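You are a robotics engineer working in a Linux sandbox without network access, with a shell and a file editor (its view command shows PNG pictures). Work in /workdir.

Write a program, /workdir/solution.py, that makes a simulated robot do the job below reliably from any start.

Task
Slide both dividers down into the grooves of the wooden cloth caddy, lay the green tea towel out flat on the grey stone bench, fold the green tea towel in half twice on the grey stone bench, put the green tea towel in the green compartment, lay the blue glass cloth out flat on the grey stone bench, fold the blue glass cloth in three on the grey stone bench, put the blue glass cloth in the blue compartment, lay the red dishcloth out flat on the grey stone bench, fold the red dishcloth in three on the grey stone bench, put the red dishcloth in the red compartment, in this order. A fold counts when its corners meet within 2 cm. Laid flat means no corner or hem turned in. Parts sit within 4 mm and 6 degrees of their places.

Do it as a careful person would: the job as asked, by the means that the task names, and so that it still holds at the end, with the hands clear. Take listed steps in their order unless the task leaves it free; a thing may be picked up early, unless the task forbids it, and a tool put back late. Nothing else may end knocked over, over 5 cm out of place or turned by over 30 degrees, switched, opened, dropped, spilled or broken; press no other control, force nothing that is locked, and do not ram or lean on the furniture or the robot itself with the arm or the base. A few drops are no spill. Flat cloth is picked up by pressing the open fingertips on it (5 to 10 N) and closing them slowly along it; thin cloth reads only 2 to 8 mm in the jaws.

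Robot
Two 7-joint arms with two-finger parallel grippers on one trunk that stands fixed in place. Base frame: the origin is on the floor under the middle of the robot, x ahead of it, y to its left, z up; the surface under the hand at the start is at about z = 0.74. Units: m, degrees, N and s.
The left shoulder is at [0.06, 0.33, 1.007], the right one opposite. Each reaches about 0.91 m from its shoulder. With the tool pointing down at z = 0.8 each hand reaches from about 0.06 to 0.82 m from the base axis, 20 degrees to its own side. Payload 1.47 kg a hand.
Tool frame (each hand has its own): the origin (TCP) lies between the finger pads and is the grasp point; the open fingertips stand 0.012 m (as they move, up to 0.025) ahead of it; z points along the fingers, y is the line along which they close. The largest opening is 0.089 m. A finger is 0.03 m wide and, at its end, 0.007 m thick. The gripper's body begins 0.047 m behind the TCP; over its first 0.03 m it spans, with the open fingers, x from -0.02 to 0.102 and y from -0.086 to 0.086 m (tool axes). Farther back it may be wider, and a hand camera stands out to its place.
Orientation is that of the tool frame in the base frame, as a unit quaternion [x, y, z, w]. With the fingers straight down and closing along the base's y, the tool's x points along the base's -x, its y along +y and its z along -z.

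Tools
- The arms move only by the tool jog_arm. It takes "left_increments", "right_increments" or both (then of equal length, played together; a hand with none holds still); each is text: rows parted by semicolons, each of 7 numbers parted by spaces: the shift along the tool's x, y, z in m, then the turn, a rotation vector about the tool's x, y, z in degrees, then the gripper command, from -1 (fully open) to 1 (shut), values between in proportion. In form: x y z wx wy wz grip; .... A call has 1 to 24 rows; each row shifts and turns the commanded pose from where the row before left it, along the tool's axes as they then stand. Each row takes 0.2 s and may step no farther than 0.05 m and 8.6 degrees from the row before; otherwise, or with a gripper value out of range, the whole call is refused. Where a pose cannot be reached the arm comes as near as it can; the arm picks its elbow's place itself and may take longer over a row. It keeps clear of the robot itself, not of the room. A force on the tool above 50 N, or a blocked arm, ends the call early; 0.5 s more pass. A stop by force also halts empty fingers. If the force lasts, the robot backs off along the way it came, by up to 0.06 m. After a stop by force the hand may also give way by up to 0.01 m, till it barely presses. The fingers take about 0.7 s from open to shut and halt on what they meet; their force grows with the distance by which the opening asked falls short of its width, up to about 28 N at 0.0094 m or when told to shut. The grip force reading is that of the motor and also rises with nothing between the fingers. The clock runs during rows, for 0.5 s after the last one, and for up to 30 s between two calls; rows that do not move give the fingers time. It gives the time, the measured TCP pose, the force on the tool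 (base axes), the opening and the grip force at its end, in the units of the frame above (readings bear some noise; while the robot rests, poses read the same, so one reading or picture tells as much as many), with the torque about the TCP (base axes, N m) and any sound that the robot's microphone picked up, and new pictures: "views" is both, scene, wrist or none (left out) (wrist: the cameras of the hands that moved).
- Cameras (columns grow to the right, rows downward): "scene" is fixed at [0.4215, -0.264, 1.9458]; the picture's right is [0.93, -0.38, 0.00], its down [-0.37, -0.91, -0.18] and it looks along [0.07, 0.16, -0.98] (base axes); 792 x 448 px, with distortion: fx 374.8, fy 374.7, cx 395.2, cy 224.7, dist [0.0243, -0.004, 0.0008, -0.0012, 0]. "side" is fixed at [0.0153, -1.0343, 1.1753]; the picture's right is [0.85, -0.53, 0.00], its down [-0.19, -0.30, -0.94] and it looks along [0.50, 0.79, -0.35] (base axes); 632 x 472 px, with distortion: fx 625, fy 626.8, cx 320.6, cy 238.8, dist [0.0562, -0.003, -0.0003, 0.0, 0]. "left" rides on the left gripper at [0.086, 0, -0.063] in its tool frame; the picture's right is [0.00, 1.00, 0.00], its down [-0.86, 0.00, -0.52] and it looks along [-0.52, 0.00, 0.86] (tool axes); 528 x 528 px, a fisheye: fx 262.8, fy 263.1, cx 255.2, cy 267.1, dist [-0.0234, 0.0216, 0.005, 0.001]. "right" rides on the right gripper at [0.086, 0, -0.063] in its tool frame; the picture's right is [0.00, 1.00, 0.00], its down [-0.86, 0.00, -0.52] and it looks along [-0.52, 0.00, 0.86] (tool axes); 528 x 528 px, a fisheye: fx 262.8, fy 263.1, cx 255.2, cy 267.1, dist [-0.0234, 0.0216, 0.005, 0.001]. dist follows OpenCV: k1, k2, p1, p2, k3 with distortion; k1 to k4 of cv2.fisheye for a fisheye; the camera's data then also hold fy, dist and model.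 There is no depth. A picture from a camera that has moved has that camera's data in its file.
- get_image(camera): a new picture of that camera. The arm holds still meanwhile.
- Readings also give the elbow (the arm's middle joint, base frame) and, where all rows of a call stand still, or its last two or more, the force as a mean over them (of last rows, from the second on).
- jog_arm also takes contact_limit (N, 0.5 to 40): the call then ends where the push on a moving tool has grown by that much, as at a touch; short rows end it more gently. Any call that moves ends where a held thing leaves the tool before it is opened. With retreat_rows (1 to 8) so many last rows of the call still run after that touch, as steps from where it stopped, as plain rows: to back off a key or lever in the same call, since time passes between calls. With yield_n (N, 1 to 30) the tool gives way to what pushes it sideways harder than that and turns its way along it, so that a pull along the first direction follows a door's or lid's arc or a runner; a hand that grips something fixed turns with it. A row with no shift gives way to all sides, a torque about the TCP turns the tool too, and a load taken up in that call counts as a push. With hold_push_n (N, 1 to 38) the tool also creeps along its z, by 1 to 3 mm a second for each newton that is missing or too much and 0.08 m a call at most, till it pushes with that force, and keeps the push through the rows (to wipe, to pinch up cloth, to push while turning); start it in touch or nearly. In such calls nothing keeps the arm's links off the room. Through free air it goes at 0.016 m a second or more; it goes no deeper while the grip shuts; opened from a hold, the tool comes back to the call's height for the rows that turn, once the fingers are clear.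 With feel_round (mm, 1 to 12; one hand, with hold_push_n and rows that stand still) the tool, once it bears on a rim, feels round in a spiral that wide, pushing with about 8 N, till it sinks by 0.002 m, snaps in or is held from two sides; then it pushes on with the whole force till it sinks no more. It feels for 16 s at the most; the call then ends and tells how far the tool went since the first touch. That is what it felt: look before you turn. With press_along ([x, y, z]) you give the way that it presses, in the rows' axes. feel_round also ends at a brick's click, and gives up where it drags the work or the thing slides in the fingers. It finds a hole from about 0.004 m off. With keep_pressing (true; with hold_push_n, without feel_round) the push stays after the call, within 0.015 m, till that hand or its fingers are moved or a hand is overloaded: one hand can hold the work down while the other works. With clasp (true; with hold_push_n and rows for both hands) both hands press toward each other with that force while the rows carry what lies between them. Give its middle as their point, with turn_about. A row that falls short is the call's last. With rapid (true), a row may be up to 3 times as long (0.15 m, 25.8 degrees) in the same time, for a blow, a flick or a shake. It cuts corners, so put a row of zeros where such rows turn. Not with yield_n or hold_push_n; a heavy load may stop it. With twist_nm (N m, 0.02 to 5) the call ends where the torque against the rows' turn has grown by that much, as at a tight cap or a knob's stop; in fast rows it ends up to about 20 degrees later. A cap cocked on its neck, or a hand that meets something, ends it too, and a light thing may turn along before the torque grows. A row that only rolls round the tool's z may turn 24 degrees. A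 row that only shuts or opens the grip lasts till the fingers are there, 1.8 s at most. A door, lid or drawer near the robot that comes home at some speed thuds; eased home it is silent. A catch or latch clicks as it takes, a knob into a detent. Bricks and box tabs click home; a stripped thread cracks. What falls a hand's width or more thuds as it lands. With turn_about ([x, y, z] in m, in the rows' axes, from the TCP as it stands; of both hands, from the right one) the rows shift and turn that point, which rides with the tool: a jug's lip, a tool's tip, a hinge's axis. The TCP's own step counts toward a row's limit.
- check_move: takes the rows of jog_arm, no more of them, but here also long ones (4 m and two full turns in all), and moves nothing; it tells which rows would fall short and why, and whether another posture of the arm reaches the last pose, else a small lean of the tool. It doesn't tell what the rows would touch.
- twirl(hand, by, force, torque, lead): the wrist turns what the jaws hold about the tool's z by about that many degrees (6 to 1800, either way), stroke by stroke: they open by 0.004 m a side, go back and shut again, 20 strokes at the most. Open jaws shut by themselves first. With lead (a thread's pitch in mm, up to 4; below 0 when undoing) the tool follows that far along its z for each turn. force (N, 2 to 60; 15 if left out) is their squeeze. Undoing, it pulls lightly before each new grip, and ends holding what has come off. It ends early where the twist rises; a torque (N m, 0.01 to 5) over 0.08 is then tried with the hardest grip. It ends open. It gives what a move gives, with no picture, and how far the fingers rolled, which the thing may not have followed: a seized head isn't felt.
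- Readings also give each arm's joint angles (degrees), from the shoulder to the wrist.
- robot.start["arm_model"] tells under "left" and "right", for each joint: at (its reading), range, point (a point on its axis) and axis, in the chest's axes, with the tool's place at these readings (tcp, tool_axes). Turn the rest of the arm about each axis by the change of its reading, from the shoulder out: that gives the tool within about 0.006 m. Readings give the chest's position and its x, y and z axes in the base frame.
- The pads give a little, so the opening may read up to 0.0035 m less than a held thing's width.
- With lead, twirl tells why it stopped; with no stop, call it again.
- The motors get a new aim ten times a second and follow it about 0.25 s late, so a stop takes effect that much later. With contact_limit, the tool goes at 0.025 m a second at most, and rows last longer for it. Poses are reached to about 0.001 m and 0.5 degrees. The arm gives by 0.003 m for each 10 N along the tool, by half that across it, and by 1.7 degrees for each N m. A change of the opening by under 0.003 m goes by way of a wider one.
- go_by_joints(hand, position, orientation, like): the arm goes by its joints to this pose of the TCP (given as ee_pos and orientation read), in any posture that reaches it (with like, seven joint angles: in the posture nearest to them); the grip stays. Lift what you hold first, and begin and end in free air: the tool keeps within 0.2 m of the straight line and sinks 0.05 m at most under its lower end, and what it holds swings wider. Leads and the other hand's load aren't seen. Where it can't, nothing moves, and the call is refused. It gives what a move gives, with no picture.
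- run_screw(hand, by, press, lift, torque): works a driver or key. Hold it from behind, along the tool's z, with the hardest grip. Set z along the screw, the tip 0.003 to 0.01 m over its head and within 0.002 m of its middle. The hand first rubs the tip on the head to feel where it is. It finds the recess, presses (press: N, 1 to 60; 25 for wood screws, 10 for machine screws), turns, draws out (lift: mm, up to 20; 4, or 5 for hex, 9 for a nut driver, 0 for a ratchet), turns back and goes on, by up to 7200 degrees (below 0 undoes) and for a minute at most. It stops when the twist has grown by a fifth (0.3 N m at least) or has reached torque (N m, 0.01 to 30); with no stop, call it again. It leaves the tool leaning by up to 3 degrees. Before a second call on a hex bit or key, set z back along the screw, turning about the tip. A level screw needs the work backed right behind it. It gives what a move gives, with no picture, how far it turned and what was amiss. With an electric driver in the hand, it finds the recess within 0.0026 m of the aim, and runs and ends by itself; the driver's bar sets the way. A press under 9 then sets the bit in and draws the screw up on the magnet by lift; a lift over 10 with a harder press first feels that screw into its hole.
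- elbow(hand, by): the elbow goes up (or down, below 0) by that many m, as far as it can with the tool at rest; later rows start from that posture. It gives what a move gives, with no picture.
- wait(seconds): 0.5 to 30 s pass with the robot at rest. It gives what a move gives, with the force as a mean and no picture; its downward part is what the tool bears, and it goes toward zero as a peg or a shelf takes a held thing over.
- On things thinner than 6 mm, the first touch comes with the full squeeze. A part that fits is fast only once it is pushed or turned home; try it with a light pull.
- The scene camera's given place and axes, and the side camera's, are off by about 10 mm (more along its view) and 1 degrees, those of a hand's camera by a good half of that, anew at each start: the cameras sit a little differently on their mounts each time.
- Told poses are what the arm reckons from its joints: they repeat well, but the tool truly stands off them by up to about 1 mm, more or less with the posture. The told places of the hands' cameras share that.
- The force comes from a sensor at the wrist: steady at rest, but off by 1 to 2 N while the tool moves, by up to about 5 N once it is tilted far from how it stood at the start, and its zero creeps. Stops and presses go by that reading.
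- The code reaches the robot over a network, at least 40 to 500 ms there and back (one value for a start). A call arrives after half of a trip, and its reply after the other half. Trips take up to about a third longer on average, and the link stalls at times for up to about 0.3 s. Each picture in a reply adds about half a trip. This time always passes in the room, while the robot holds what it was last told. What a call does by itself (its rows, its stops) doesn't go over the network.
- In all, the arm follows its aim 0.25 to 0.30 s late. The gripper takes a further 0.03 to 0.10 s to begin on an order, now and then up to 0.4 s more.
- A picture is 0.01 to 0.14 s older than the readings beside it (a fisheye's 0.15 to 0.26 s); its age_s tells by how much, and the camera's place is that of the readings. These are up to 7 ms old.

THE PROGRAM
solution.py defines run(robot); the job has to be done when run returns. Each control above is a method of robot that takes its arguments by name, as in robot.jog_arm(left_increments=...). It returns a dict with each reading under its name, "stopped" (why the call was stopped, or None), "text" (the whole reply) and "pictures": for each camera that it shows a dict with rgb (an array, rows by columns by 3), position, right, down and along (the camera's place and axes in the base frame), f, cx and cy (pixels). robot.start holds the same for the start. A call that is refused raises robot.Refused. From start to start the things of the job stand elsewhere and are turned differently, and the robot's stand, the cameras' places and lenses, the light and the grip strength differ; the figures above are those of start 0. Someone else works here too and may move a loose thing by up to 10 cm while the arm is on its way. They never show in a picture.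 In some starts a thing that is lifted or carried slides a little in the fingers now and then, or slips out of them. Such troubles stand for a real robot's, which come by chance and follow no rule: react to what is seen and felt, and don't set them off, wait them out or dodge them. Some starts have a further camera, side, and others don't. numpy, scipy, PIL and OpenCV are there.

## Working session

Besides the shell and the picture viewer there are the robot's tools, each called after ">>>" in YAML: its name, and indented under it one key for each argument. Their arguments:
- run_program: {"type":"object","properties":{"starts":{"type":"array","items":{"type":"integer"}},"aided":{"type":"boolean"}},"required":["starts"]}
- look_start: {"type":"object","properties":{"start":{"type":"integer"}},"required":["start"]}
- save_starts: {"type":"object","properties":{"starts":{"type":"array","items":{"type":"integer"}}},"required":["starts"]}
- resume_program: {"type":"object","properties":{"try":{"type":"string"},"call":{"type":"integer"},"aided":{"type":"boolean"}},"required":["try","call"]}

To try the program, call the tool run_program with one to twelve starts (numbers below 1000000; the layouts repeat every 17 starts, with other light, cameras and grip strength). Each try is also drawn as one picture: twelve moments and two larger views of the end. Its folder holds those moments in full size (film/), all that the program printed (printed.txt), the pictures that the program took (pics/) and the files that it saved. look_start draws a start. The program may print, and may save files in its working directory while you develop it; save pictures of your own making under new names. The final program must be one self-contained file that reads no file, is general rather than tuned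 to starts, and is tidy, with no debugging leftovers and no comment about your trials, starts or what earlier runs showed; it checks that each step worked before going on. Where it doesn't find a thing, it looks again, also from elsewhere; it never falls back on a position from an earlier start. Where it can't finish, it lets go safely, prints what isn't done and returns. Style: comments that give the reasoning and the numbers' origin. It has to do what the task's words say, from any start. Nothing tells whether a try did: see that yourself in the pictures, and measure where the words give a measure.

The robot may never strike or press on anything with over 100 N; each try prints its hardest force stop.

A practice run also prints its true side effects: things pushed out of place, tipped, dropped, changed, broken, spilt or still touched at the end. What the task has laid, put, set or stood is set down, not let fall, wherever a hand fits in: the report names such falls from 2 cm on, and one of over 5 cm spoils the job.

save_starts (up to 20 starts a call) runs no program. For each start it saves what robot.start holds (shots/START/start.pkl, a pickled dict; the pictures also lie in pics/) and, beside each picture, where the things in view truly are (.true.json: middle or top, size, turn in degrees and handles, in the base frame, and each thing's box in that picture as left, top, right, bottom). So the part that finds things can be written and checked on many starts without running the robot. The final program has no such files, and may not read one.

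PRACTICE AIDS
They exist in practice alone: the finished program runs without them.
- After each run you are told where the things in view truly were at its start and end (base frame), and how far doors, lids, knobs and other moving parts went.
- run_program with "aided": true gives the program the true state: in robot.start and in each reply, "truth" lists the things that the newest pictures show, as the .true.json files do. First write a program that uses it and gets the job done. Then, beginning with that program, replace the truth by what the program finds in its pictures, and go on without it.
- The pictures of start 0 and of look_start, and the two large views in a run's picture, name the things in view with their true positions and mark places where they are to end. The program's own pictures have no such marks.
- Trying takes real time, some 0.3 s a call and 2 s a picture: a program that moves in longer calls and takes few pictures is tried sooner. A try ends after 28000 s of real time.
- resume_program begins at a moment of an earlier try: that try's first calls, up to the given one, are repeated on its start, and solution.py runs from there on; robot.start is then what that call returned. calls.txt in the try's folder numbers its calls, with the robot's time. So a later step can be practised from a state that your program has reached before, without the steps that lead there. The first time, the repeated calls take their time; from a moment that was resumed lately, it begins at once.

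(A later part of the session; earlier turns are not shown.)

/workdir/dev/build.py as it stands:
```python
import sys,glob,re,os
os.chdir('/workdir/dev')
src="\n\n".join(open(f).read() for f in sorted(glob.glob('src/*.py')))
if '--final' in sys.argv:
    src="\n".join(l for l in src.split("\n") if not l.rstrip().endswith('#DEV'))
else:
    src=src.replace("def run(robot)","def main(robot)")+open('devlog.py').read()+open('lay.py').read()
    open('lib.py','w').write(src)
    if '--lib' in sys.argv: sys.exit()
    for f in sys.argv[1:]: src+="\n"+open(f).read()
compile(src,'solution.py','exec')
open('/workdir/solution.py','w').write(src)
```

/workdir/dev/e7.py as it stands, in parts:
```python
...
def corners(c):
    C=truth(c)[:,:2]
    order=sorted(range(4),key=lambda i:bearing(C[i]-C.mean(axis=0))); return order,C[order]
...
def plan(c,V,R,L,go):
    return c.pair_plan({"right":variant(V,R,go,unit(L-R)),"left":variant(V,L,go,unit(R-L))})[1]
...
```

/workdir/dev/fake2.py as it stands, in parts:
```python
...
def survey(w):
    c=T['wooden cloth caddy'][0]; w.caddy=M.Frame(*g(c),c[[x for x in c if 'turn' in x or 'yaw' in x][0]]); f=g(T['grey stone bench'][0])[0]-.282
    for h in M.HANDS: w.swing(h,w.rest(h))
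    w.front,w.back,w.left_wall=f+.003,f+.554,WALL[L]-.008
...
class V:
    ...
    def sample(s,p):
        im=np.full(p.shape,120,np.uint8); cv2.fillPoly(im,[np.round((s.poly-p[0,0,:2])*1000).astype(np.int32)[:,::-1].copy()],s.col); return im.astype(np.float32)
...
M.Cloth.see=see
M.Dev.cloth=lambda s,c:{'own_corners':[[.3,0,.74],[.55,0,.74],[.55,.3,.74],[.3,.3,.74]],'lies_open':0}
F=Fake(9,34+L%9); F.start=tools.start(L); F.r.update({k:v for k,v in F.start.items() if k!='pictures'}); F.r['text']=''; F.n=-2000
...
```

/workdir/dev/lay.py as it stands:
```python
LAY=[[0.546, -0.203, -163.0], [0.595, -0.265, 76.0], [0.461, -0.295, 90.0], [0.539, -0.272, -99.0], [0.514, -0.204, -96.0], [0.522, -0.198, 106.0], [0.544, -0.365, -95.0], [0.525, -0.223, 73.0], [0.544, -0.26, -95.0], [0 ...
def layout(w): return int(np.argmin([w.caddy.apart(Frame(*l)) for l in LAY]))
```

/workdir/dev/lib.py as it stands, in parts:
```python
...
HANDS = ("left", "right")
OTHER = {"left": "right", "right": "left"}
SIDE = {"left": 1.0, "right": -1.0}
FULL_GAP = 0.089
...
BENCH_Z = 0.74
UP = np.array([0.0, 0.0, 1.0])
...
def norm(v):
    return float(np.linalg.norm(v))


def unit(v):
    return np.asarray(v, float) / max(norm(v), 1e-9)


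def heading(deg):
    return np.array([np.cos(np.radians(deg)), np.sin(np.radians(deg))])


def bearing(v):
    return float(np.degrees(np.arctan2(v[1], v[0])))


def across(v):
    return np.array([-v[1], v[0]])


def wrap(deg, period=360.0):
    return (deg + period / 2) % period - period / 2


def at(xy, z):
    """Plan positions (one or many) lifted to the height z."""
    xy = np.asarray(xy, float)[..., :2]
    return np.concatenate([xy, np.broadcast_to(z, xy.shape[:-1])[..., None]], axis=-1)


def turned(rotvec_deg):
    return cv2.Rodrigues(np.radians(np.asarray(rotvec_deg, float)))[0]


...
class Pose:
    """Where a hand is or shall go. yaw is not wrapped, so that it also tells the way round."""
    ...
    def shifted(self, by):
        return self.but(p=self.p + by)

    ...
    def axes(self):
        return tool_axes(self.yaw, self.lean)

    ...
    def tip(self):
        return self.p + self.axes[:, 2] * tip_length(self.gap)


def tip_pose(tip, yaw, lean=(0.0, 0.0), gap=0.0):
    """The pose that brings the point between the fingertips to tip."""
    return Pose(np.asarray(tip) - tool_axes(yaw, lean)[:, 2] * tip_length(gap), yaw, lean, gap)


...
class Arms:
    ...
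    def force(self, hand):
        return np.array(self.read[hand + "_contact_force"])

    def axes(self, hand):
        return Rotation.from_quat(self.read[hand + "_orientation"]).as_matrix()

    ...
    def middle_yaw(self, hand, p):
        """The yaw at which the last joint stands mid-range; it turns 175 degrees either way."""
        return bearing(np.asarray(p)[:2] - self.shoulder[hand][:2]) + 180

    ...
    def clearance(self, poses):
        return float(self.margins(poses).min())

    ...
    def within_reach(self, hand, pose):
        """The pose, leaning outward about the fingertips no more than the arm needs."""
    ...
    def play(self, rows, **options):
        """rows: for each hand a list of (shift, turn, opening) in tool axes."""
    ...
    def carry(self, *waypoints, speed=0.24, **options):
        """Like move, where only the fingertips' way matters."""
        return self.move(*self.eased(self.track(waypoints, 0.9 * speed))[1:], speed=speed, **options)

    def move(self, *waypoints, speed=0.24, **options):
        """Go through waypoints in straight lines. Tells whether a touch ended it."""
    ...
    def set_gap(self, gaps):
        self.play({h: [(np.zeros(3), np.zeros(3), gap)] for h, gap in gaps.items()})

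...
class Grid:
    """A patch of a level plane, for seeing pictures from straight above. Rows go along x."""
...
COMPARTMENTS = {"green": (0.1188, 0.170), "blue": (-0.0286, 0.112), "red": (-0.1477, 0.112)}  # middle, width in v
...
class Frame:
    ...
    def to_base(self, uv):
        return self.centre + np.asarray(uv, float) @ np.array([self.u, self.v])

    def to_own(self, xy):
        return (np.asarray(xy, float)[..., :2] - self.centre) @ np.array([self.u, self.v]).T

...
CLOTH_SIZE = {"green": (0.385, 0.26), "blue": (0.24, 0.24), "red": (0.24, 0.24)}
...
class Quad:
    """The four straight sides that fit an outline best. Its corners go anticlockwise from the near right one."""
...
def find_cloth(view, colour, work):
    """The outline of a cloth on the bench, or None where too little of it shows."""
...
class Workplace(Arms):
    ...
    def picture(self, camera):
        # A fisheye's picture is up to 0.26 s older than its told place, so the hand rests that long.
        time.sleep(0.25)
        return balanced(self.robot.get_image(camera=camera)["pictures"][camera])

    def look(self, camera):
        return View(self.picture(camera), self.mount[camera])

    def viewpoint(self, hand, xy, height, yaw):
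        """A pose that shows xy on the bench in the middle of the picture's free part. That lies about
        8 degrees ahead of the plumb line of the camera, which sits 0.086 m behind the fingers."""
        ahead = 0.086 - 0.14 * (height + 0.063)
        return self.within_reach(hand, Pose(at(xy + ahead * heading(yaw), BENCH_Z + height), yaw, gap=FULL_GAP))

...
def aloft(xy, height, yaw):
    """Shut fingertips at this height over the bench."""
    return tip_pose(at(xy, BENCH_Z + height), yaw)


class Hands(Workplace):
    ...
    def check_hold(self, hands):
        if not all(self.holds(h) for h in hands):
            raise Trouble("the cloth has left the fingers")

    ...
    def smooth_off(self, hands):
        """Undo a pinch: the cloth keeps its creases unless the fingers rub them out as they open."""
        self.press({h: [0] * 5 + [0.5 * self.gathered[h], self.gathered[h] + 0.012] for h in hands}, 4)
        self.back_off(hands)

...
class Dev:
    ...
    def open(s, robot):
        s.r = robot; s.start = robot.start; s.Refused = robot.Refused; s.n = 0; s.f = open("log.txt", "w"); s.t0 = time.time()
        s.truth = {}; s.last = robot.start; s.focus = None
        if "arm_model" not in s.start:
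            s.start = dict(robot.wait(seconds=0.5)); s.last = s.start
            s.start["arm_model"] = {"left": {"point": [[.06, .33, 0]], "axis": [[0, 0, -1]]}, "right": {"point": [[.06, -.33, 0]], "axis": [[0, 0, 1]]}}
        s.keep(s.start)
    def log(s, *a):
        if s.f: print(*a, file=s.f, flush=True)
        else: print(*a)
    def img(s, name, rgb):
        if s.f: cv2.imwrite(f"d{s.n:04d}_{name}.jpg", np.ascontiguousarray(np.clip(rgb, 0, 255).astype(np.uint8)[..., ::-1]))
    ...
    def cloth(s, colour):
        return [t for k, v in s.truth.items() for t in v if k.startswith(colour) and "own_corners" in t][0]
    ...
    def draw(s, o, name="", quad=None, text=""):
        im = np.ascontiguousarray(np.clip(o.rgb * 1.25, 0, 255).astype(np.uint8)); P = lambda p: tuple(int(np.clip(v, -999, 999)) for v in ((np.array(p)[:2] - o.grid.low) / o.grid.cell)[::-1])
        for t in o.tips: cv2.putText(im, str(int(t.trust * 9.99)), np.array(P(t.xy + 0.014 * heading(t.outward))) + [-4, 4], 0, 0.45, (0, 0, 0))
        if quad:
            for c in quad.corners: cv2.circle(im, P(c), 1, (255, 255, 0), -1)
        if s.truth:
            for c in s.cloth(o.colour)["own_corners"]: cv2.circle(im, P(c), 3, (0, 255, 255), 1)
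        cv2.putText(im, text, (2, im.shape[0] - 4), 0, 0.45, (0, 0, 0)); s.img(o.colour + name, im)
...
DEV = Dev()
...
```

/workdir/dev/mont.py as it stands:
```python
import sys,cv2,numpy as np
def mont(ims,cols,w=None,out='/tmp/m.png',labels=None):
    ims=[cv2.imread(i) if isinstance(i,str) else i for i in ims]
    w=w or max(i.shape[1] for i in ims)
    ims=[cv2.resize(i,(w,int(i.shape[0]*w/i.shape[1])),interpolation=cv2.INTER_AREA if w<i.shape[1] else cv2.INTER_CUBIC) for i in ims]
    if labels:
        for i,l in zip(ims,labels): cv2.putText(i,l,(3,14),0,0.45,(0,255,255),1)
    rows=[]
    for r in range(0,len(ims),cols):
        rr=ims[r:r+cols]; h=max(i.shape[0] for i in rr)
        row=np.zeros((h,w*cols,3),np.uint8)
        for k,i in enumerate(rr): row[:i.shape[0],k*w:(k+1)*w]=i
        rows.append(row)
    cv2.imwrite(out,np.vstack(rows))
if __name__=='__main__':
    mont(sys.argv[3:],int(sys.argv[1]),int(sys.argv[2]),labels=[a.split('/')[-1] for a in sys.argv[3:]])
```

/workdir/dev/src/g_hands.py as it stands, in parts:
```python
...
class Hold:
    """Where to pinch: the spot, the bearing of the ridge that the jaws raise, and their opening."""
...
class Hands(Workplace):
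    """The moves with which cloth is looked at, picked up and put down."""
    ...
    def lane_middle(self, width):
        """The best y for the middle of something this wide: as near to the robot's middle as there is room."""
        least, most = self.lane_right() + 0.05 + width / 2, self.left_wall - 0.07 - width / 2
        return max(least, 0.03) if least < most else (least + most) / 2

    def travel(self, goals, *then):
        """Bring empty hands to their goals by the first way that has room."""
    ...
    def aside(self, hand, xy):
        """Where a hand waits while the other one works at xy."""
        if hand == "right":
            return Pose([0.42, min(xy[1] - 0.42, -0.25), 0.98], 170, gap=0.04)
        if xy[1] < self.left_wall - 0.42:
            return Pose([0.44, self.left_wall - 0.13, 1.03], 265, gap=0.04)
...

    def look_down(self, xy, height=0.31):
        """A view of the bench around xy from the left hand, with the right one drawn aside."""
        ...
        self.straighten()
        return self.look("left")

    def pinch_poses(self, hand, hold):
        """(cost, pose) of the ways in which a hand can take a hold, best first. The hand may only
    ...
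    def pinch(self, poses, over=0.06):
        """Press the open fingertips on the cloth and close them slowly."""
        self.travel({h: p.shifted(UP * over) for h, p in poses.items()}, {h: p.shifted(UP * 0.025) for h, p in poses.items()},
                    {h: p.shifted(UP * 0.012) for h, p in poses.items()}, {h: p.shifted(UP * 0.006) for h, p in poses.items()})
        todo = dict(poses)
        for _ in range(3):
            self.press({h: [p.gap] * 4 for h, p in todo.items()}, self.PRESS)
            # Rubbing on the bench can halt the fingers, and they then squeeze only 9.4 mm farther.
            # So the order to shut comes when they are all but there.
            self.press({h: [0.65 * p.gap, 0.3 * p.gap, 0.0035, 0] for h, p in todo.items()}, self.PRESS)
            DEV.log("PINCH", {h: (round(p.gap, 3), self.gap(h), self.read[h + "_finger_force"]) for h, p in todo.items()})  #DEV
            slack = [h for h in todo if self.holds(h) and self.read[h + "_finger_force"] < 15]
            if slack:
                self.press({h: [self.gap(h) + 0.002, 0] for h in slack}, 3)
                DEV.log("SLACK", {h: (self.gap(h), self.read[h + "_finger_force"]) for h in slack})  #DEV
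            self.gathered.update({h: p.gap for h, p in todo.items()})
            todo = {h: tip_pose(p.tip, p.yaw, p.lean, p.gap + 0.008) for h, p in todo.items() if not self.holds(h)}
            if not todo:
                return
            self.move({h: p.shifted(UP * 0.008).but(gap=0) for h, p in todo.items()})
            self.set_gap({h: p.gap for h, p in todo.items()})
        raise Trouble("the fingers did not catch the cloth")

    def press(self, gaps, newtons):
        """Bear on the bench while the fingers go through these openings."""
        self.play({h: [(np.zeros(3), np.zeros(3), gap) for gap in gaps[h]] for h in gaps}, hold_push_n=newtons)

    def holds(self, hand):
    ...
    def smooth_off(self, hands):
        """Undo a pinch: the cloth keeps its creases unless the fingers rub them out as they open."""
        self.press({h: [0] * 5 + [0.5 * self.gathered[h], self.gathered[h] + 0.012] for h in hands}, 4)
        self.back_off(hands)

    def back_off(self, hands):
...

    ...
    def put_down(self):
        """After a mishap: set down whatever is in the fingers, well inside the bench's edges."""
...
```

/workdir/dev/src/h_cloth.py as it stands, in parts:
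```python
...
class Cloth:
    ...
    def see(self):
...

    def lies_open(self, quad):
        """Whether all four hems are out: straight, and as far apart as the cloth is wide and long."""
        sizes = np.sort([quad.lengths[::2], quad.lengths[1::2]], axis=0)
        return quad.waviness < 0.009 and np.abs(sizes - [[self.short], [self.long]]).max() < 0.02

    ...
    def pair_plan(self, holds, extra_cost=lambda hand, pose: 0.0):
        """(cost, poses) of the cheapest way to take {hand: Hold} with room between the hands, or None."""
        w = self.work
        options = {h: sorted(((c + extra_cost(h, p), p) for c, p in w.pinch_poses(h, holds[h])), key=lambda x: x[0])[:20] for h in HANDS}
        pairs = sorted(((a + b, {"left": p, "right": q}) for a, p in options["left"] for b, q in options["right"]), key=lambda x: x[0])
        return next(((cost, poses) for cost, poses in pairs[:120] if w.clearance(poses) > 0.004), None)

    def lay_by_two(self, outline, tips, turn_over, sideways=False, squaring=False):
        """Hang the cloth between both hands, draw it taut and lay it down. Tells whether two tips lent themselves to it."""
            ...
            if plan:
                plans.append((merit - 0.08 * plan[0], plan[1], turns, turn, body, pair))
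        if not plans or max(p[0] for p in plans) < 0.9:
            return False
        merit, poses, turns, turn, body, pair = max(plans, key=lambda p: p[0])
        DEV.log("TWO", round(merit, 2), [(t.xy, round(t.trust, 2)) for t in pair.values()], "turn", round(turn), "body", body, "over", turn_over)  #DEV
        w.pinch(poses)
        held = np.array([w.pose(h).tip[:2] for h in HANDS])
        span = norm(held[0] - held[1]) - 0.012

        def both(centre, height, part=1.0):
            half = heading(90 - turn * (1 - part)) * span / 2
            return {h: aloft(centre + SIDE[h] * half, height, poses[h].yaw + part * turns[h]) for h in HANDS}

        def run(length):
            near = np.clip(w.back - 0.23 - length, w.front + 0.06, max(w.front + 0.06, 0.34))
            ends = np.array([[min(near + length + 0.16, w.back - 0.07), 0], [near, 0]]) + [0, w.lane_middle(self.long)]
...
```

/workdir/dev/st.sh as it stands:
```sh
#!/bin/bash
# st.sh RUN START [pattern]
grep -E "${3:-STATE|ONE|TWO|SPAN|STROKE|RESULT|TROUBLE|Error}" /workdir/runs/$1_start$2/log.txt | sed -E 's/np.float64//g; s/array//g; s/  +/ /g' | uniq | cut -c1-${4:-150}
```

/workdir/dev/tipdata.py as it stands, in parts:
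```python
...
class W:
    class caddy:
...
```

View /tmp/m1.png

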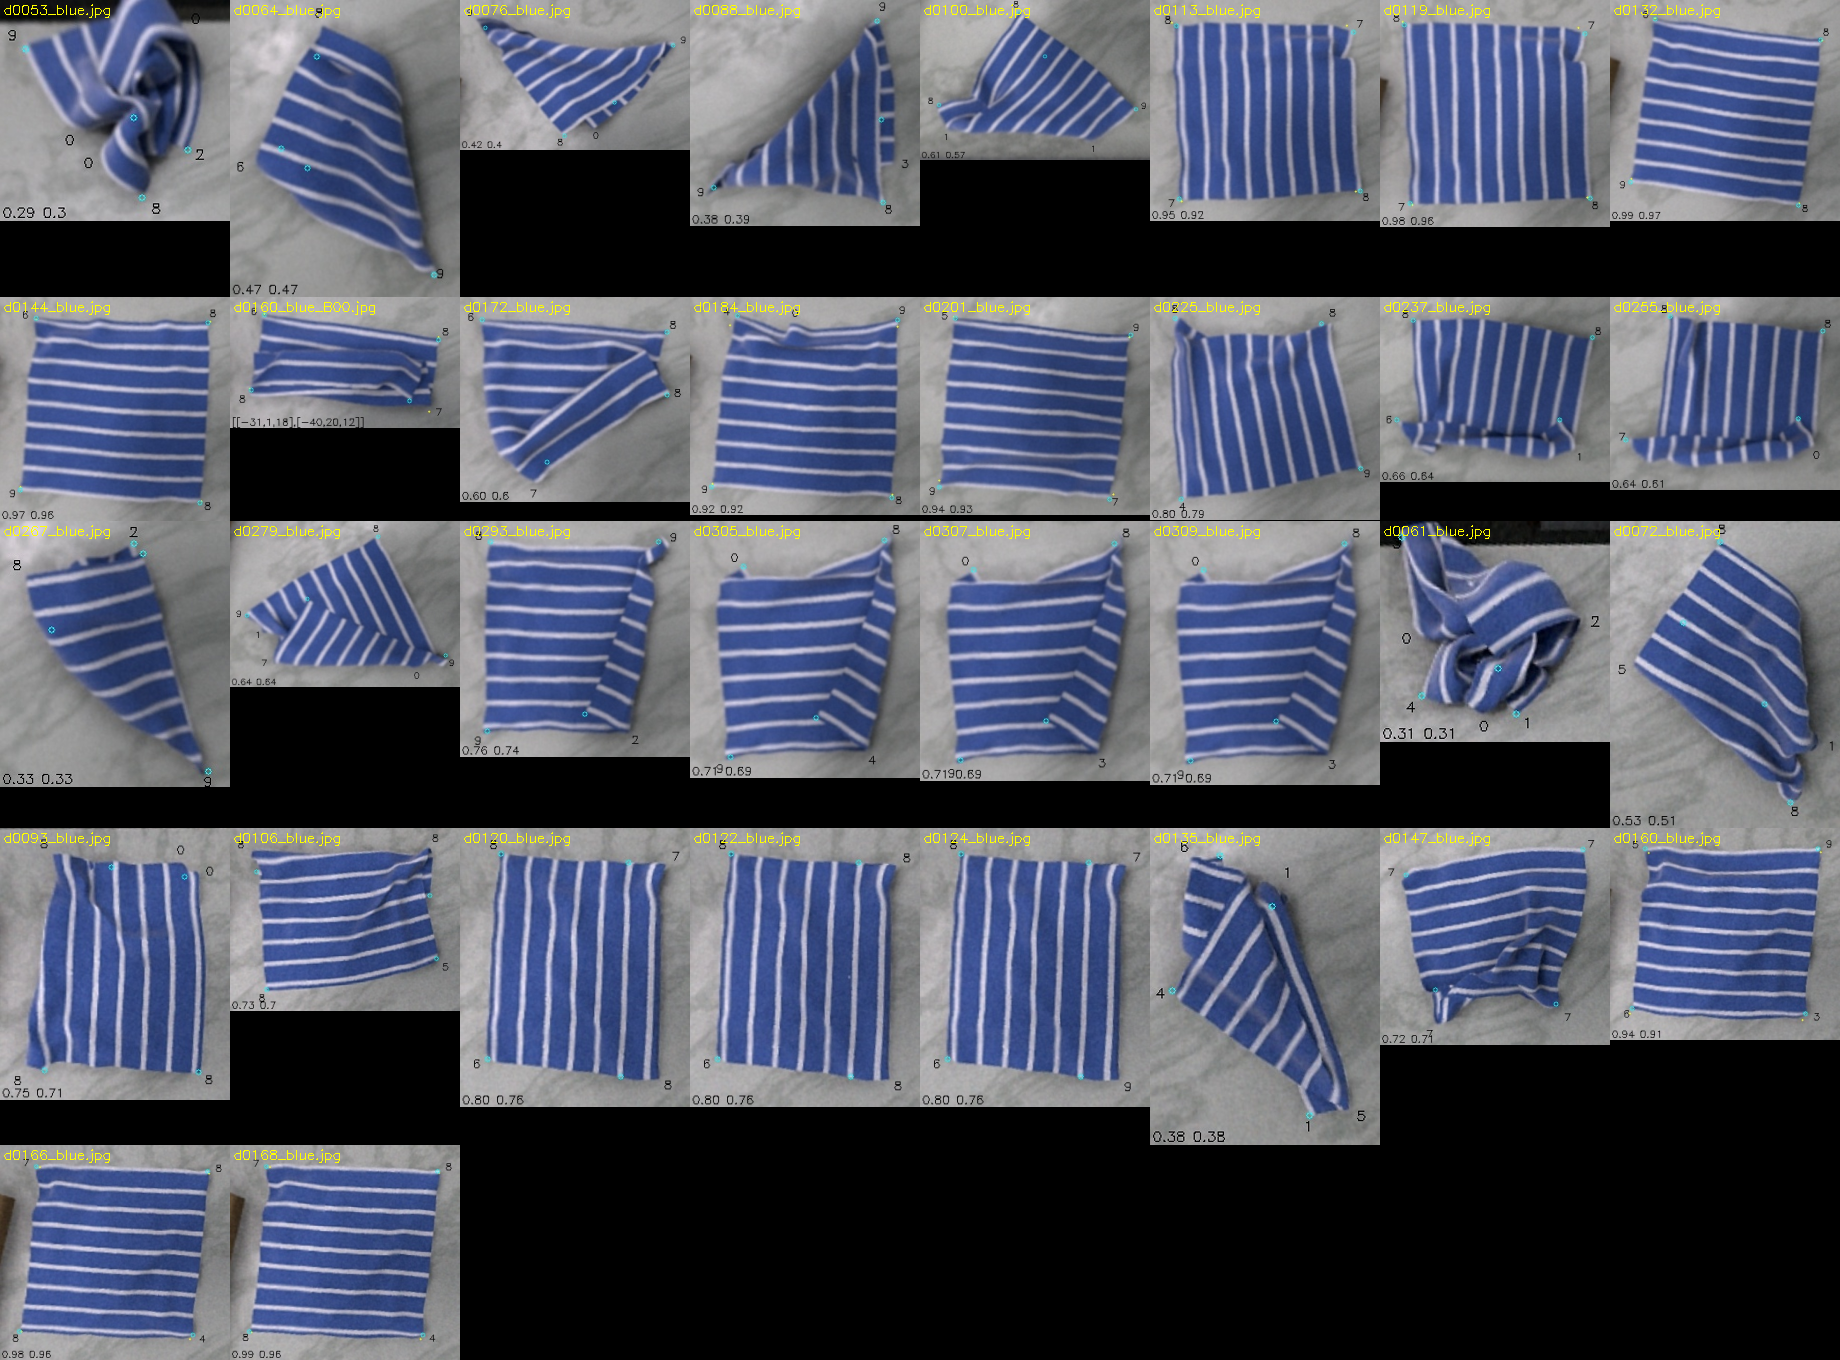

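View /tmp/m.png

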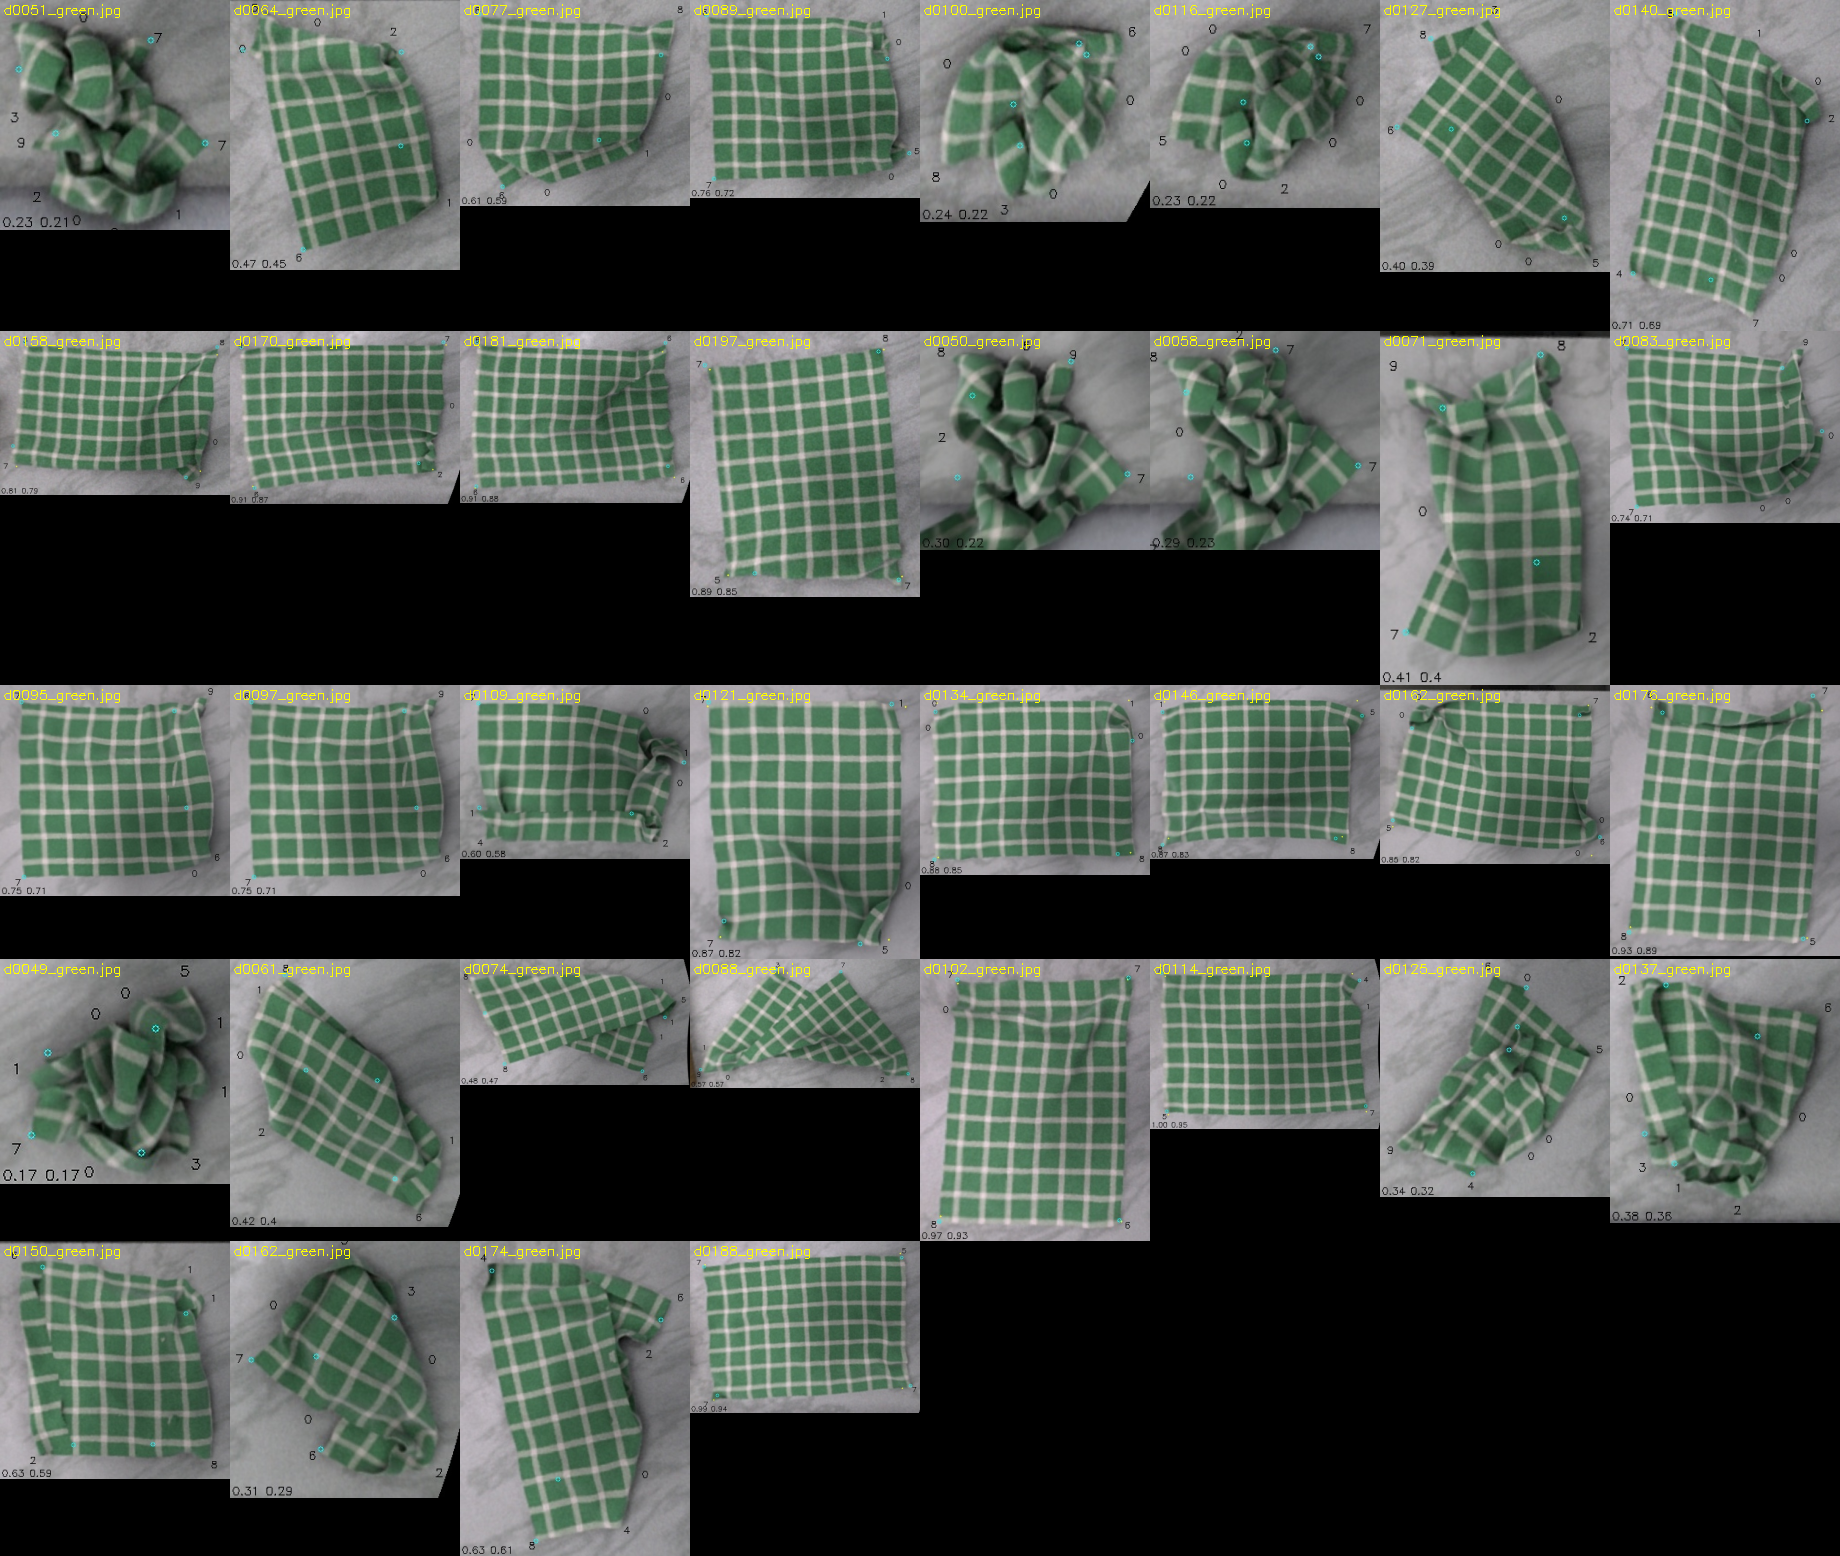

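```bash
cd /workdir/dev
python3 - <<'E'
import re
p='src/g_hands.py'; s=open(p).read()
s=s.replace('''            self.press({h: [0.65 * p.gap, 0.3 * p.gap, 0.0035, 0] for h, p in todo.items()}, self.PRESS)
''','''            self.press({h: [*np.linspace(p.gap, 0.0035, 7), 0.0035, 0] for h, p in todo.items()}, self.PRESS, paired=len(poses) > 1)
''')
s=s.replace('''    def press(self, gaps, newtons):
        """Bear on the bench while the fingers go through these openings."""
        self.play({h: [(np.zeros(3), np.zeros(3), gap) for gap in gaps[h]] for h in gaps}, hold_push_n=newtons)
''','''    def press(self, gaps, newtons, paired=False):
        """Bear on the bench while the fingers go through these openings. Paired hands move along so
        that the cloth between their inner fingers is neither stretched nor pushed together."""
        rows = {}
        for hand in gaps:
            pose = self.pose(hand)
            away = at(unit(pose.tip[:2] - self.pose(OTHER[hand]).tip[:2]), 0)
            drift = paired * 0.5 * abs(pose.axes[:, 1] @ away) * pose.axes.T @ away
            rows[hand] = [(drift * change, np.zeros(3), gap) for gap, change in zip(gaps[hand], np.diff([pose.gap, *gaps[hand]]))]
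            rows[hand][-1] = (np.zeros(3), *rows[hand][-1][1:])  # a row without a shift waits for the fingers
        self.play(rows, hold_push_n=newtons)
''')
s=s.replace('''        self.press({h: [0] * 5 + [0.5 * self.gathered[h], self.gathered[h] + 0.012] for h in hands}, 4)
''','''        self.press({h: [0] * 4 + [*np.linspace(0, self.gathered[h] + 0.016, 9)] for h in hands}, 4, paired=len(hands) > 1)
''')
open(p,'w').write(s)
p='src/h_cloth.py'; s=open(p).read()
s=s.replace('''if w.clearance(poses) > 0.004), None)''','''
                     if all(w.clearance({h: p.shifted(UP * z) for h, p in poses.items()}) > 0.004 for z in (0, 0.06))), None)''')
s=s.replace("span = norm(held[0] - held[1]) - 0.012","span = norm(held[0] - held[1]) - 0.004")
open(p,'w').write(s)
E
cat > xlib.py <<'E'
def truth(c): return np.array(DEV.cloth(c.colour)["own_corners"])
def mm(a): return np.round(np.array(a)*1000).astype(int).tolist()
def begin(robot):
    w=DEV.work=Hands(robot); w.survey(); DEV.flip=0
    v=w.look_down(np.array([w.front+0.25,w.lane_middle(0.3)]))
    colour=max(CLOTH_SIZE,key=lambda k:getattr(find_cloth(v,k,w),"area",0)); DEV.focus=colour
    c=Cloth(w,colour); c.place=find_cloth(v,colour,w).centre; c.pitch=0.032 if colour=="green" else 0.0267
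    return w,c
def oblique(w,xy,name,size=0.17):
    w.travel({"left":w.within_reach("left",Pose(at(np.minimum(xy+[0.0,0.17],[1,w.left_wall-0.13]),0.84),270,gap=FULL_GAP)),"right":w.aside("right",xy)}); v=w.look("left")
    t=at(xy,0.75); z=unit(t-v.position); x=unit(np.cross(z,UP)); y=np.cross(z,x); g=np.linspace(-size,size,400)
    DEV.img("obl"+name,1.25*v.sample(t+g[100:350,None,None]*y+g[None,:,None]*x))
def report(c,name,go,obl=True):
    o=c.see(); C=truth(c); q=Quad(o); ax=np.array([go,across(go)]); mid=q.corners.mean(axis=0)
    rel=sorted(mm(np.column_stack([(C[:,:2]-mid)@ax.T,C[:,2]-.741])),key=lambda r:(r[1]>0,r[0]))
    DEV.log("RESULT",name,rel,"len",mm(q.lengths),"mid",mm(mid),"top",mm(DEV.cloth(c.colour)["top_z"]-.74),DEV.cloth(c.colour)["lies_open"]); DEV.draw(o,"_"+name,q)
    if obl: oblique(c.work,mid,name)
    return o,q
def strokes(c,plan,length=0.075,newtons=4):
    "plan: {hand:(anchor,direction)}"
    w=c.work; holds={h:Hold(a+d*length/2,bearing(d)+90,length,0) for h,(a,d) in plan.items()}
    if len(plan)==2: end=c.pair_plan(holds)[1]
    else:
        (h,hold),=holds.items(); end={h:w.pinch_poses(h,hold)[0][1]}; w.travel({OTHER[h]:w.aside(OTHER[h],hold.xy)})
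    way=lambda f:{h:tip_pose(p.tip-at((1-f)*length/2*plan[h][1],0),p.yaw,p.lean,f*length) for h,p in end.items()}
    b=way(0); w.travel({h:p.shifted(UP*0.06) for h,p in b.items()},{h:p.shifted(UP*0.012) for h,p in b.items()})
    w.press({h:[0]*5 for h in b},newtons); off={h:w.pose(h).p-b[h].p for h in b}
    w.move(*({h:p.shifted(off[h]) for h,p in way(f).items()} for f in [*np.linspace(0,1,11)[1:],1]),hold_push_n=newtons); w.back_off(list(b))
def flip_fold(c,R,L,f,V="G",th1=20,th2=50,yaw=0,top=0.85,less=0.0,inset=0.0,endz=0.012):
    w=c.work; along=unit(L-R); go=across(along)*np.sign(across(along)@(c.place-R)); P={"right":(R,along),"left":(L,-along)}; p=c.pitch
    def hold(corner,inward):
        b=unit(go+inward)
        return {"B":Hold(corner+0.8*p*b,bearing(b),1.4*p,0),"G":Hold(corner+inset*go+p*inward,bearing(go),1.5*p,0),"D":Hold(corner+0.7*p*b,bearing(b)+90,1.3*p,0),
                "H":Hold(corner+p*go+0.5*p*inward,bearing(along),1.5*p,0)}[V]
    holds={h:hold(*P[h]) for h in P}
    poses=c.pair_plan(holds,lambda h,q:abs(q.lean@go-th1)/4)[1]; w.pinch(poses); now={h:w.pose(h) for h in P}; way=[]
    for a in np.linspace(0,np.pi,11)[1:]:
        k=a/np.pi; step={}
        for h,q in now.items():
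            r=f-(holds[h].xy-P[h][0])@go
            step[h]=tip_pose(at(q.tip[:2]+go*((r-less/2)*(1-np.cos(a))-k*(q.tip[:2]-holds[h].xy)@go),BENCH_Z+0.003+k*endz+top*r*np.sin(a)),q.yaw-k*yaw*SIDE[h]*np.sign(go[0]),q.lean*(1-min(1,1.5*k))-go*th2*min(1,1.5*k))
        way.append(step)
    w.carry(*way,speed=0.12); DEV.log("END",[(now[h].lean.round(),w.pose(h).lean.round()) for h in P]); DEV.img("held",w.picture("left")["rgb"][100:450,60:470]*1.25)
    w.set_gap({h:0.025 for h in P}); w.carry({h:w.pose(h).shifted(at(0.03*go,0.012)) for h in P},{h:w.pose(h).shifted(at(0.03*go,0.08)) for h in P},speed=0.12)
    return go
E
cat > x1.py <<'E'
def main(robot):
    w,c=begin(robot); f=0.133 if c.colour=="green" else 0.08
    for k,var in enumerate([dict(V="G"),dict(V="D",th1=0,th2=0),dict(V="B",yaw=90,th1=10,th2=40)]):
        o,q=report(c,"flat",heading(180),False); NR,FR,FL,NL=q.corners
        try:
            go=flip_fold(c,FR,FL,f,**var); o,q=report(c,var["V"],go); NR,FR,FL,NL=q.corners; al=unit(FL-FR)
            strokes(c,{"right":(FR+(f-0.06)*go+0.022*al,go),"left":(FL+(f-0.06)*go-0.022*al,go)}); o,q=report(c,var["V"]+"s",go)
        except Trouble as t: DEV.log("TROUBLE",t); w.put_down()
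        if k<2:
            o=c.see(); q=Quad(o); c.lay_by_two(o,[q.tips[0],q.tips[3]],False)
E
python3 build.py xlib.py x1.py
```

```text
(no output)
```

>>> resume_program:
  try: "009_start38"
  call: 97
  aided: true

```text
start 38: the program ran to its end; ended at 353 s after 63 calls; force stops 0; side effects: linen red on the floor; picture: runs/014_start38/film.png
truly, at the start (base frame, m): wooden cloth caddy middle [0.514, -0.204, 0.765], turned -96.0 degrees; caddy divider middle [0.445, -0.486, 0.766], turned -17.0 degrees; caddy divider middle [0.433, -0.528, 0.766], turned -17.0 degrees; green tea towel middle [0.715, 0.341, 0.763], its own corners [[0.653, 0.382, 0.741], [0.676, 0.249, 0.741], [0.753, 0.361, 0.803], [0.711, 0.457, 0.742]], 23% lying open; grey stone bench top [0.512, -0.35, 0.74], turned -90.0 degrees; green compartment top [0.632, -0.216, 0.745], turned -96.0 degrees; blue glass cloth middle [0.307, 0.288, 0.757], its own corners [[0.381, 0.331, 0.741], [0.399, 0.271, 0.756], [0.244, 0.196, 0.741], [0.3, 0.298, 0.792]], 30% lying open; blue compartment top [0.485, -0.201, 0.745], turned -96.0 degrees; red dishcloth middle [0.468, 0.406, 0.755], its own corners [[0.479, 0.438, 0.741], [0.536, 0.312, 0.747], [0.415, 0.351, 0.753], [0.451, 0.535, 0.741]], 37% lying open; red compartment top [0.367, -0.189, 0.745], turned -96.0 degrees
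truly, at the end (base frame, m): wooden cloth caddy middle [0.514, -0.204, 0.765], turned -96.0 degrees; caddy divider middle [0.445, -0.486, 0.766], turned -17.0 degrees; caddy divider middle [0.433, -0.528, 0.766], turned -17.0 degrees; green tea towel middle [0.45, -1.02, 0.759], its own corners [[0.4, -0.924, 0.741], [0.396, -1.021, 0.756], [0.396, -0.989, 0.745], [0.408, -1.0, 0.741]], 20% lying open; grey stone bench top [0.512, -0.35, 0.74], turned -90.0 degrees; green compartment top [0.632, -0.216, 0.745], turned -96.0 degrees; blue glass cloth middle [0.387, -0.778, 0.758], its own corners [[0.418, -0.783, 0.741], [0.459, -0.817, 0.747], [0.426, -0.849, 0.747], [0.366, -0.728, 0.741]], 25% lying open; blue compartment top [0.485, -0.201, 0.745], turned -96.0 degrees; red dishcloth middle [0.168, 0.163, 0.04], its own corners [[0.223, 0.254, 0.003], [0.238, 0.207, 0.004], [0.051, 0.15, 0.048], [0.204, 0.161, 0.001]], 31% lying open; red compartment top [0.367, -0.189, 0.745], turned -96.0 degrees; pink tray middle [0.439, -0.507, 0.749], turned -107.0 degrees
Traceback (most recent call last):
  File "solution.py", line 1398, in run
    try: main(DEV)
         ~~~~^^^^^
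  File "solution.py", line 1459, in main
    o=c.see(); q=Quad(o); c.lay_by_two(o,[q.tips[0],q.tips[3]],False)
  File "solution.py", line 1151, in see
    raise Trouble("the cloth was not found")
<run_path>.Trouble: the cloth was not found
```

```bash
cd /workdir/dev; ls ../runs | tail -2; ./st.sh 014 38 "RESULT|END|PINCH|TROUBLE|Error|SPAN" 200; python3 mont.py 6 310 ../runs/014_start38/d*.jpg
```

```text
013_start60
014_start38
RESULT flat [[-106, -121, 12], [129, -106, 5], [-120, 117, 0], [113, 123, 0]] len [237, 241, 232, 226] mid [375, 135] top 13 0.93
PINCH {'left': (0.04, 0.0021, 23.2), 'right': (0.04, 0.0038, 3.9)}
END [(([-20., -1.]), ([53., 10.])), (([-19., -1.]), ([20., 25.]))]
RESULT G [[-23, -81, 30], [67, -120, 3], [-27, 105, 18], [75, 115, 0]] len [131, 249, 130, 235] mid [316, 126] top 31 0.55
RESULT Gs [[5, -79, 29], [60, -111, -45], [-12, 108, 22], [73, 123, -26]] len [99, 244, 80, 240] mid [279, 123] top 30 0.46
RESULT flat [[9, -78, 29], [65, -107, -45], [-16, 108, 22], [68, 127, -26]] len [99, 245, 80, 240] mid [279, 124] top 30 0.46
PINCH {'left': (0.035, 0.0028, 4.8), 'right': (0.035, 0.0035, 4.3)}
END [(([0., 0.]), ([-0., -0.])), (([-0., 0.]), ([-20., 20.]))]
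TROUBLE the cloth was not found
```

View /tmp/m.png

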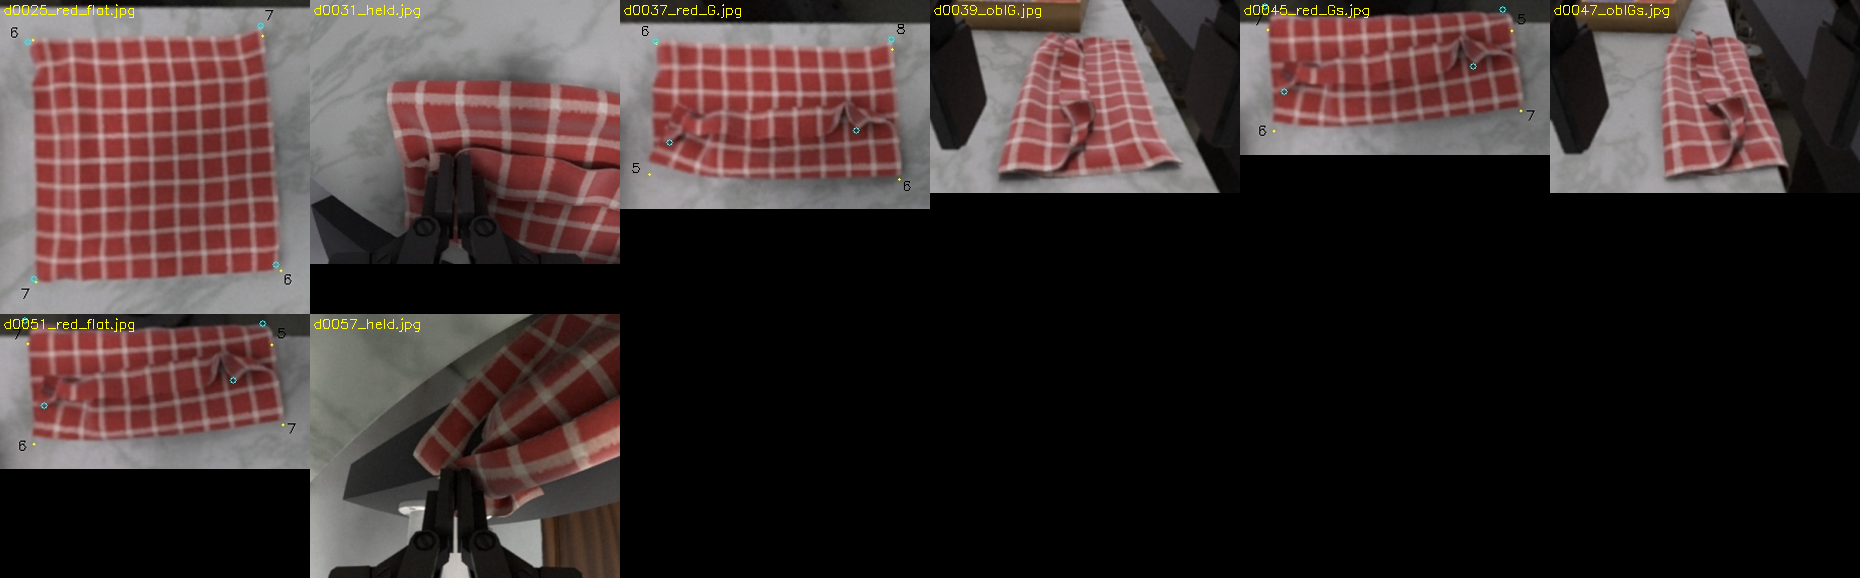

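```bash
cd /workdir/dev; ./st.sh 014 38 "SLACK|PINCH"
cat >> xlib.py <<'E'
def drape(c,tips,depth,f,crease,d,hang=0.045,drag=0.04,pull=0.01,lean=0,gap=0.04,inset=0.024,pic=True):
    "tips {hand:Tip}; crease: xy of the crease's middle; d: final pull direction"
    w=c.work; line=across(d)*np.sign(across(d)[1]); turn=wrap(bearing(line)-bearing(tips["left"].xy-tips["right"].xy))
    plan=c.pair_plan({h:Hold(t.xy-inset*heading(t.outward),t.outward,gap,0) for h,t in tips.items()},lambda h,p:max(abs(p.yaw+turn-w.middle_yaw(h,crease+SIDE[h]*0.1*line))-140,0)/12)
    poses=plan[1]; w.pinch(poses); now={h:w.pose(h) for h in HANDS}; held=np.array([now[h].tip[:2] for h in HANDS]); span=norm(held[0]-held[1])
    def both(centre,height,part=1.0,tilt=0.0):
        half=heading(bearing(line)-turn*(1-part))*span/2
        return {h:tip_pose(at(centre+SIDE[h]*half,BENCH_Z+height),poses[h].yaw+part*turn,turned([0,0,part*turn])[:2,:2]@poses[h].lean+tilt*lean*d) for h in HANDS}
    Lh=depth-hang; b=depth-f; e=0.025; s0=crease+d*(e+f+drag); origin=held.mean(axis=0)
    w.carry(*(both(origin+k*(s0-origin),(depth+0.0)*min(1,0.25+1.2*k),k,k) for k in np.linspace(0.1,1,6))); w.check_hold(HANDS)
    if pic: w.picture("scene"); C=truth(c); DEV.log("HANG",mm(np.column_stack([(C[:,:2]-s0)@d,(C[:,:2]-s0)@line,C[:,2]-.74-depth])),"F",[w.force(h).round(1).tolist() for h in HANDS],"lean",[w.pose(h).lean.round().tolist() for h in HANDS],mm(span))
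    way=[both(s0,Lh+0.015,1,1),both(s0-d*(drag+0.02),Lh-0.02,1,1),both(crease+d*e,Lh-f,1,1)]
    for a in np.linspace(0,np.pi/2,6)[1:]: way.append(both(crease+d*(e+(b-0.017+pull-e)*np.sin(a)**1.3),0.005+(Lh-f-0.005)*max(np.cos(a),0)**1.3,1,1-a/(np.pi/2)))
    w.carry(*way,speed=0.1); w.smooth_off(HANDS); c.place=crease+d*b/2
def stow(c,q,gap,goal=None):
    w=c.work; k=int(q.lengths.argmax()); centre=q.corners.mean(axis=0); axis=bearing(q.sides[k]-q.sides[k-2])
    pose=w.pinch_poses("right",Hold(centre,axis,gap,0))[0][1]
    w.travel({"left":w.aside("left",centre)}); w.pinch({"right":pose}); w.carry({"right":aloft(centre,0.15,pose.yaw)},speed=0.1); DEV.img("carried",w.picture("right")["rgb"][150:500,30:500]*1.25)
    DEV.log("CARRIED",mm(truth(c)-w.pose("right").tip))
    goal=w.caddy.to_base([0,COMPARTMENTS[c.colour][0]]); yaw=pose.yaw+wrap(w.caddy.yaw-pose.yaw,180)
    w.carry({"right":aloft(goal,0.15,yaw)},{"right":aloft(goal,0.016,yaw)},speed=0.12); w.smooth_off(["right"])
    w.go("right",w.viewpoint("right",goal,0.2,yaw)); v=w.look("right"); g=Grid(goal-0.17,goal+0.17,0.75,0.001); DEV.img("stowed",1.25*v.sample(g.points))
    DEV.log("STOWED",mm(np.column_stack([w.caddy.to_own(truth(c))-[0,COMPARTMENTS[c.colour][0]],truth(c)[:,2]-.745])))
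E
cat > x2.py <<'E'
def main(robot):
    w,c=begin(robot); y=w.lane_middle(0.24); X=heading(0)
    o,q=report(c,"flat",X,False)
    drape(c,{"right":q.tips[0],"left":q.tips[3]},0.24,0.078,np.array([0.55,y]),-X); o,q=report(c,"one",X)
    drape(c,{"right":q.tips[1],"left":q.tips[2]},0.16,0.08,np.array([0.42,y]),X); o,q=report(c,"two",X)
    stow(c,q,0.05)
E
cat > show.sh <<'E'
#!/bin/bash
# show.sh [cols width] : newest try
D=$(ls -d /workdir/runs/* | tail -1); N=$(basename $D); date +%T; echo $N
./st.sh ${N%%_*} ${N##*start} "${3:-RESULT|END|PINCH|SLACK|TROUBLE|Error|SPAN|HANG|STOWED|CARRIED|NO ROOM}" 220; python3 mont.py ${1:-6} ${2:-310} $D/d*.jpg
E
chmod +x show.sh; python3 build.py xlib.py x2.py
```

```text
PINCH {'left': (0.04, 0.0021, 23.2), 'right': (0.04, 0.0038, 3.9)}
SLACK {'right': (0.0021, 27.4)}
PINCH {'left': (0.035, 0.0028, 4.8), 'right': (0.035, 0.0035, 4.3)}
SLACK {'left': (0.0021, 27.4), 'right': (0.0024, 27.9)}
```

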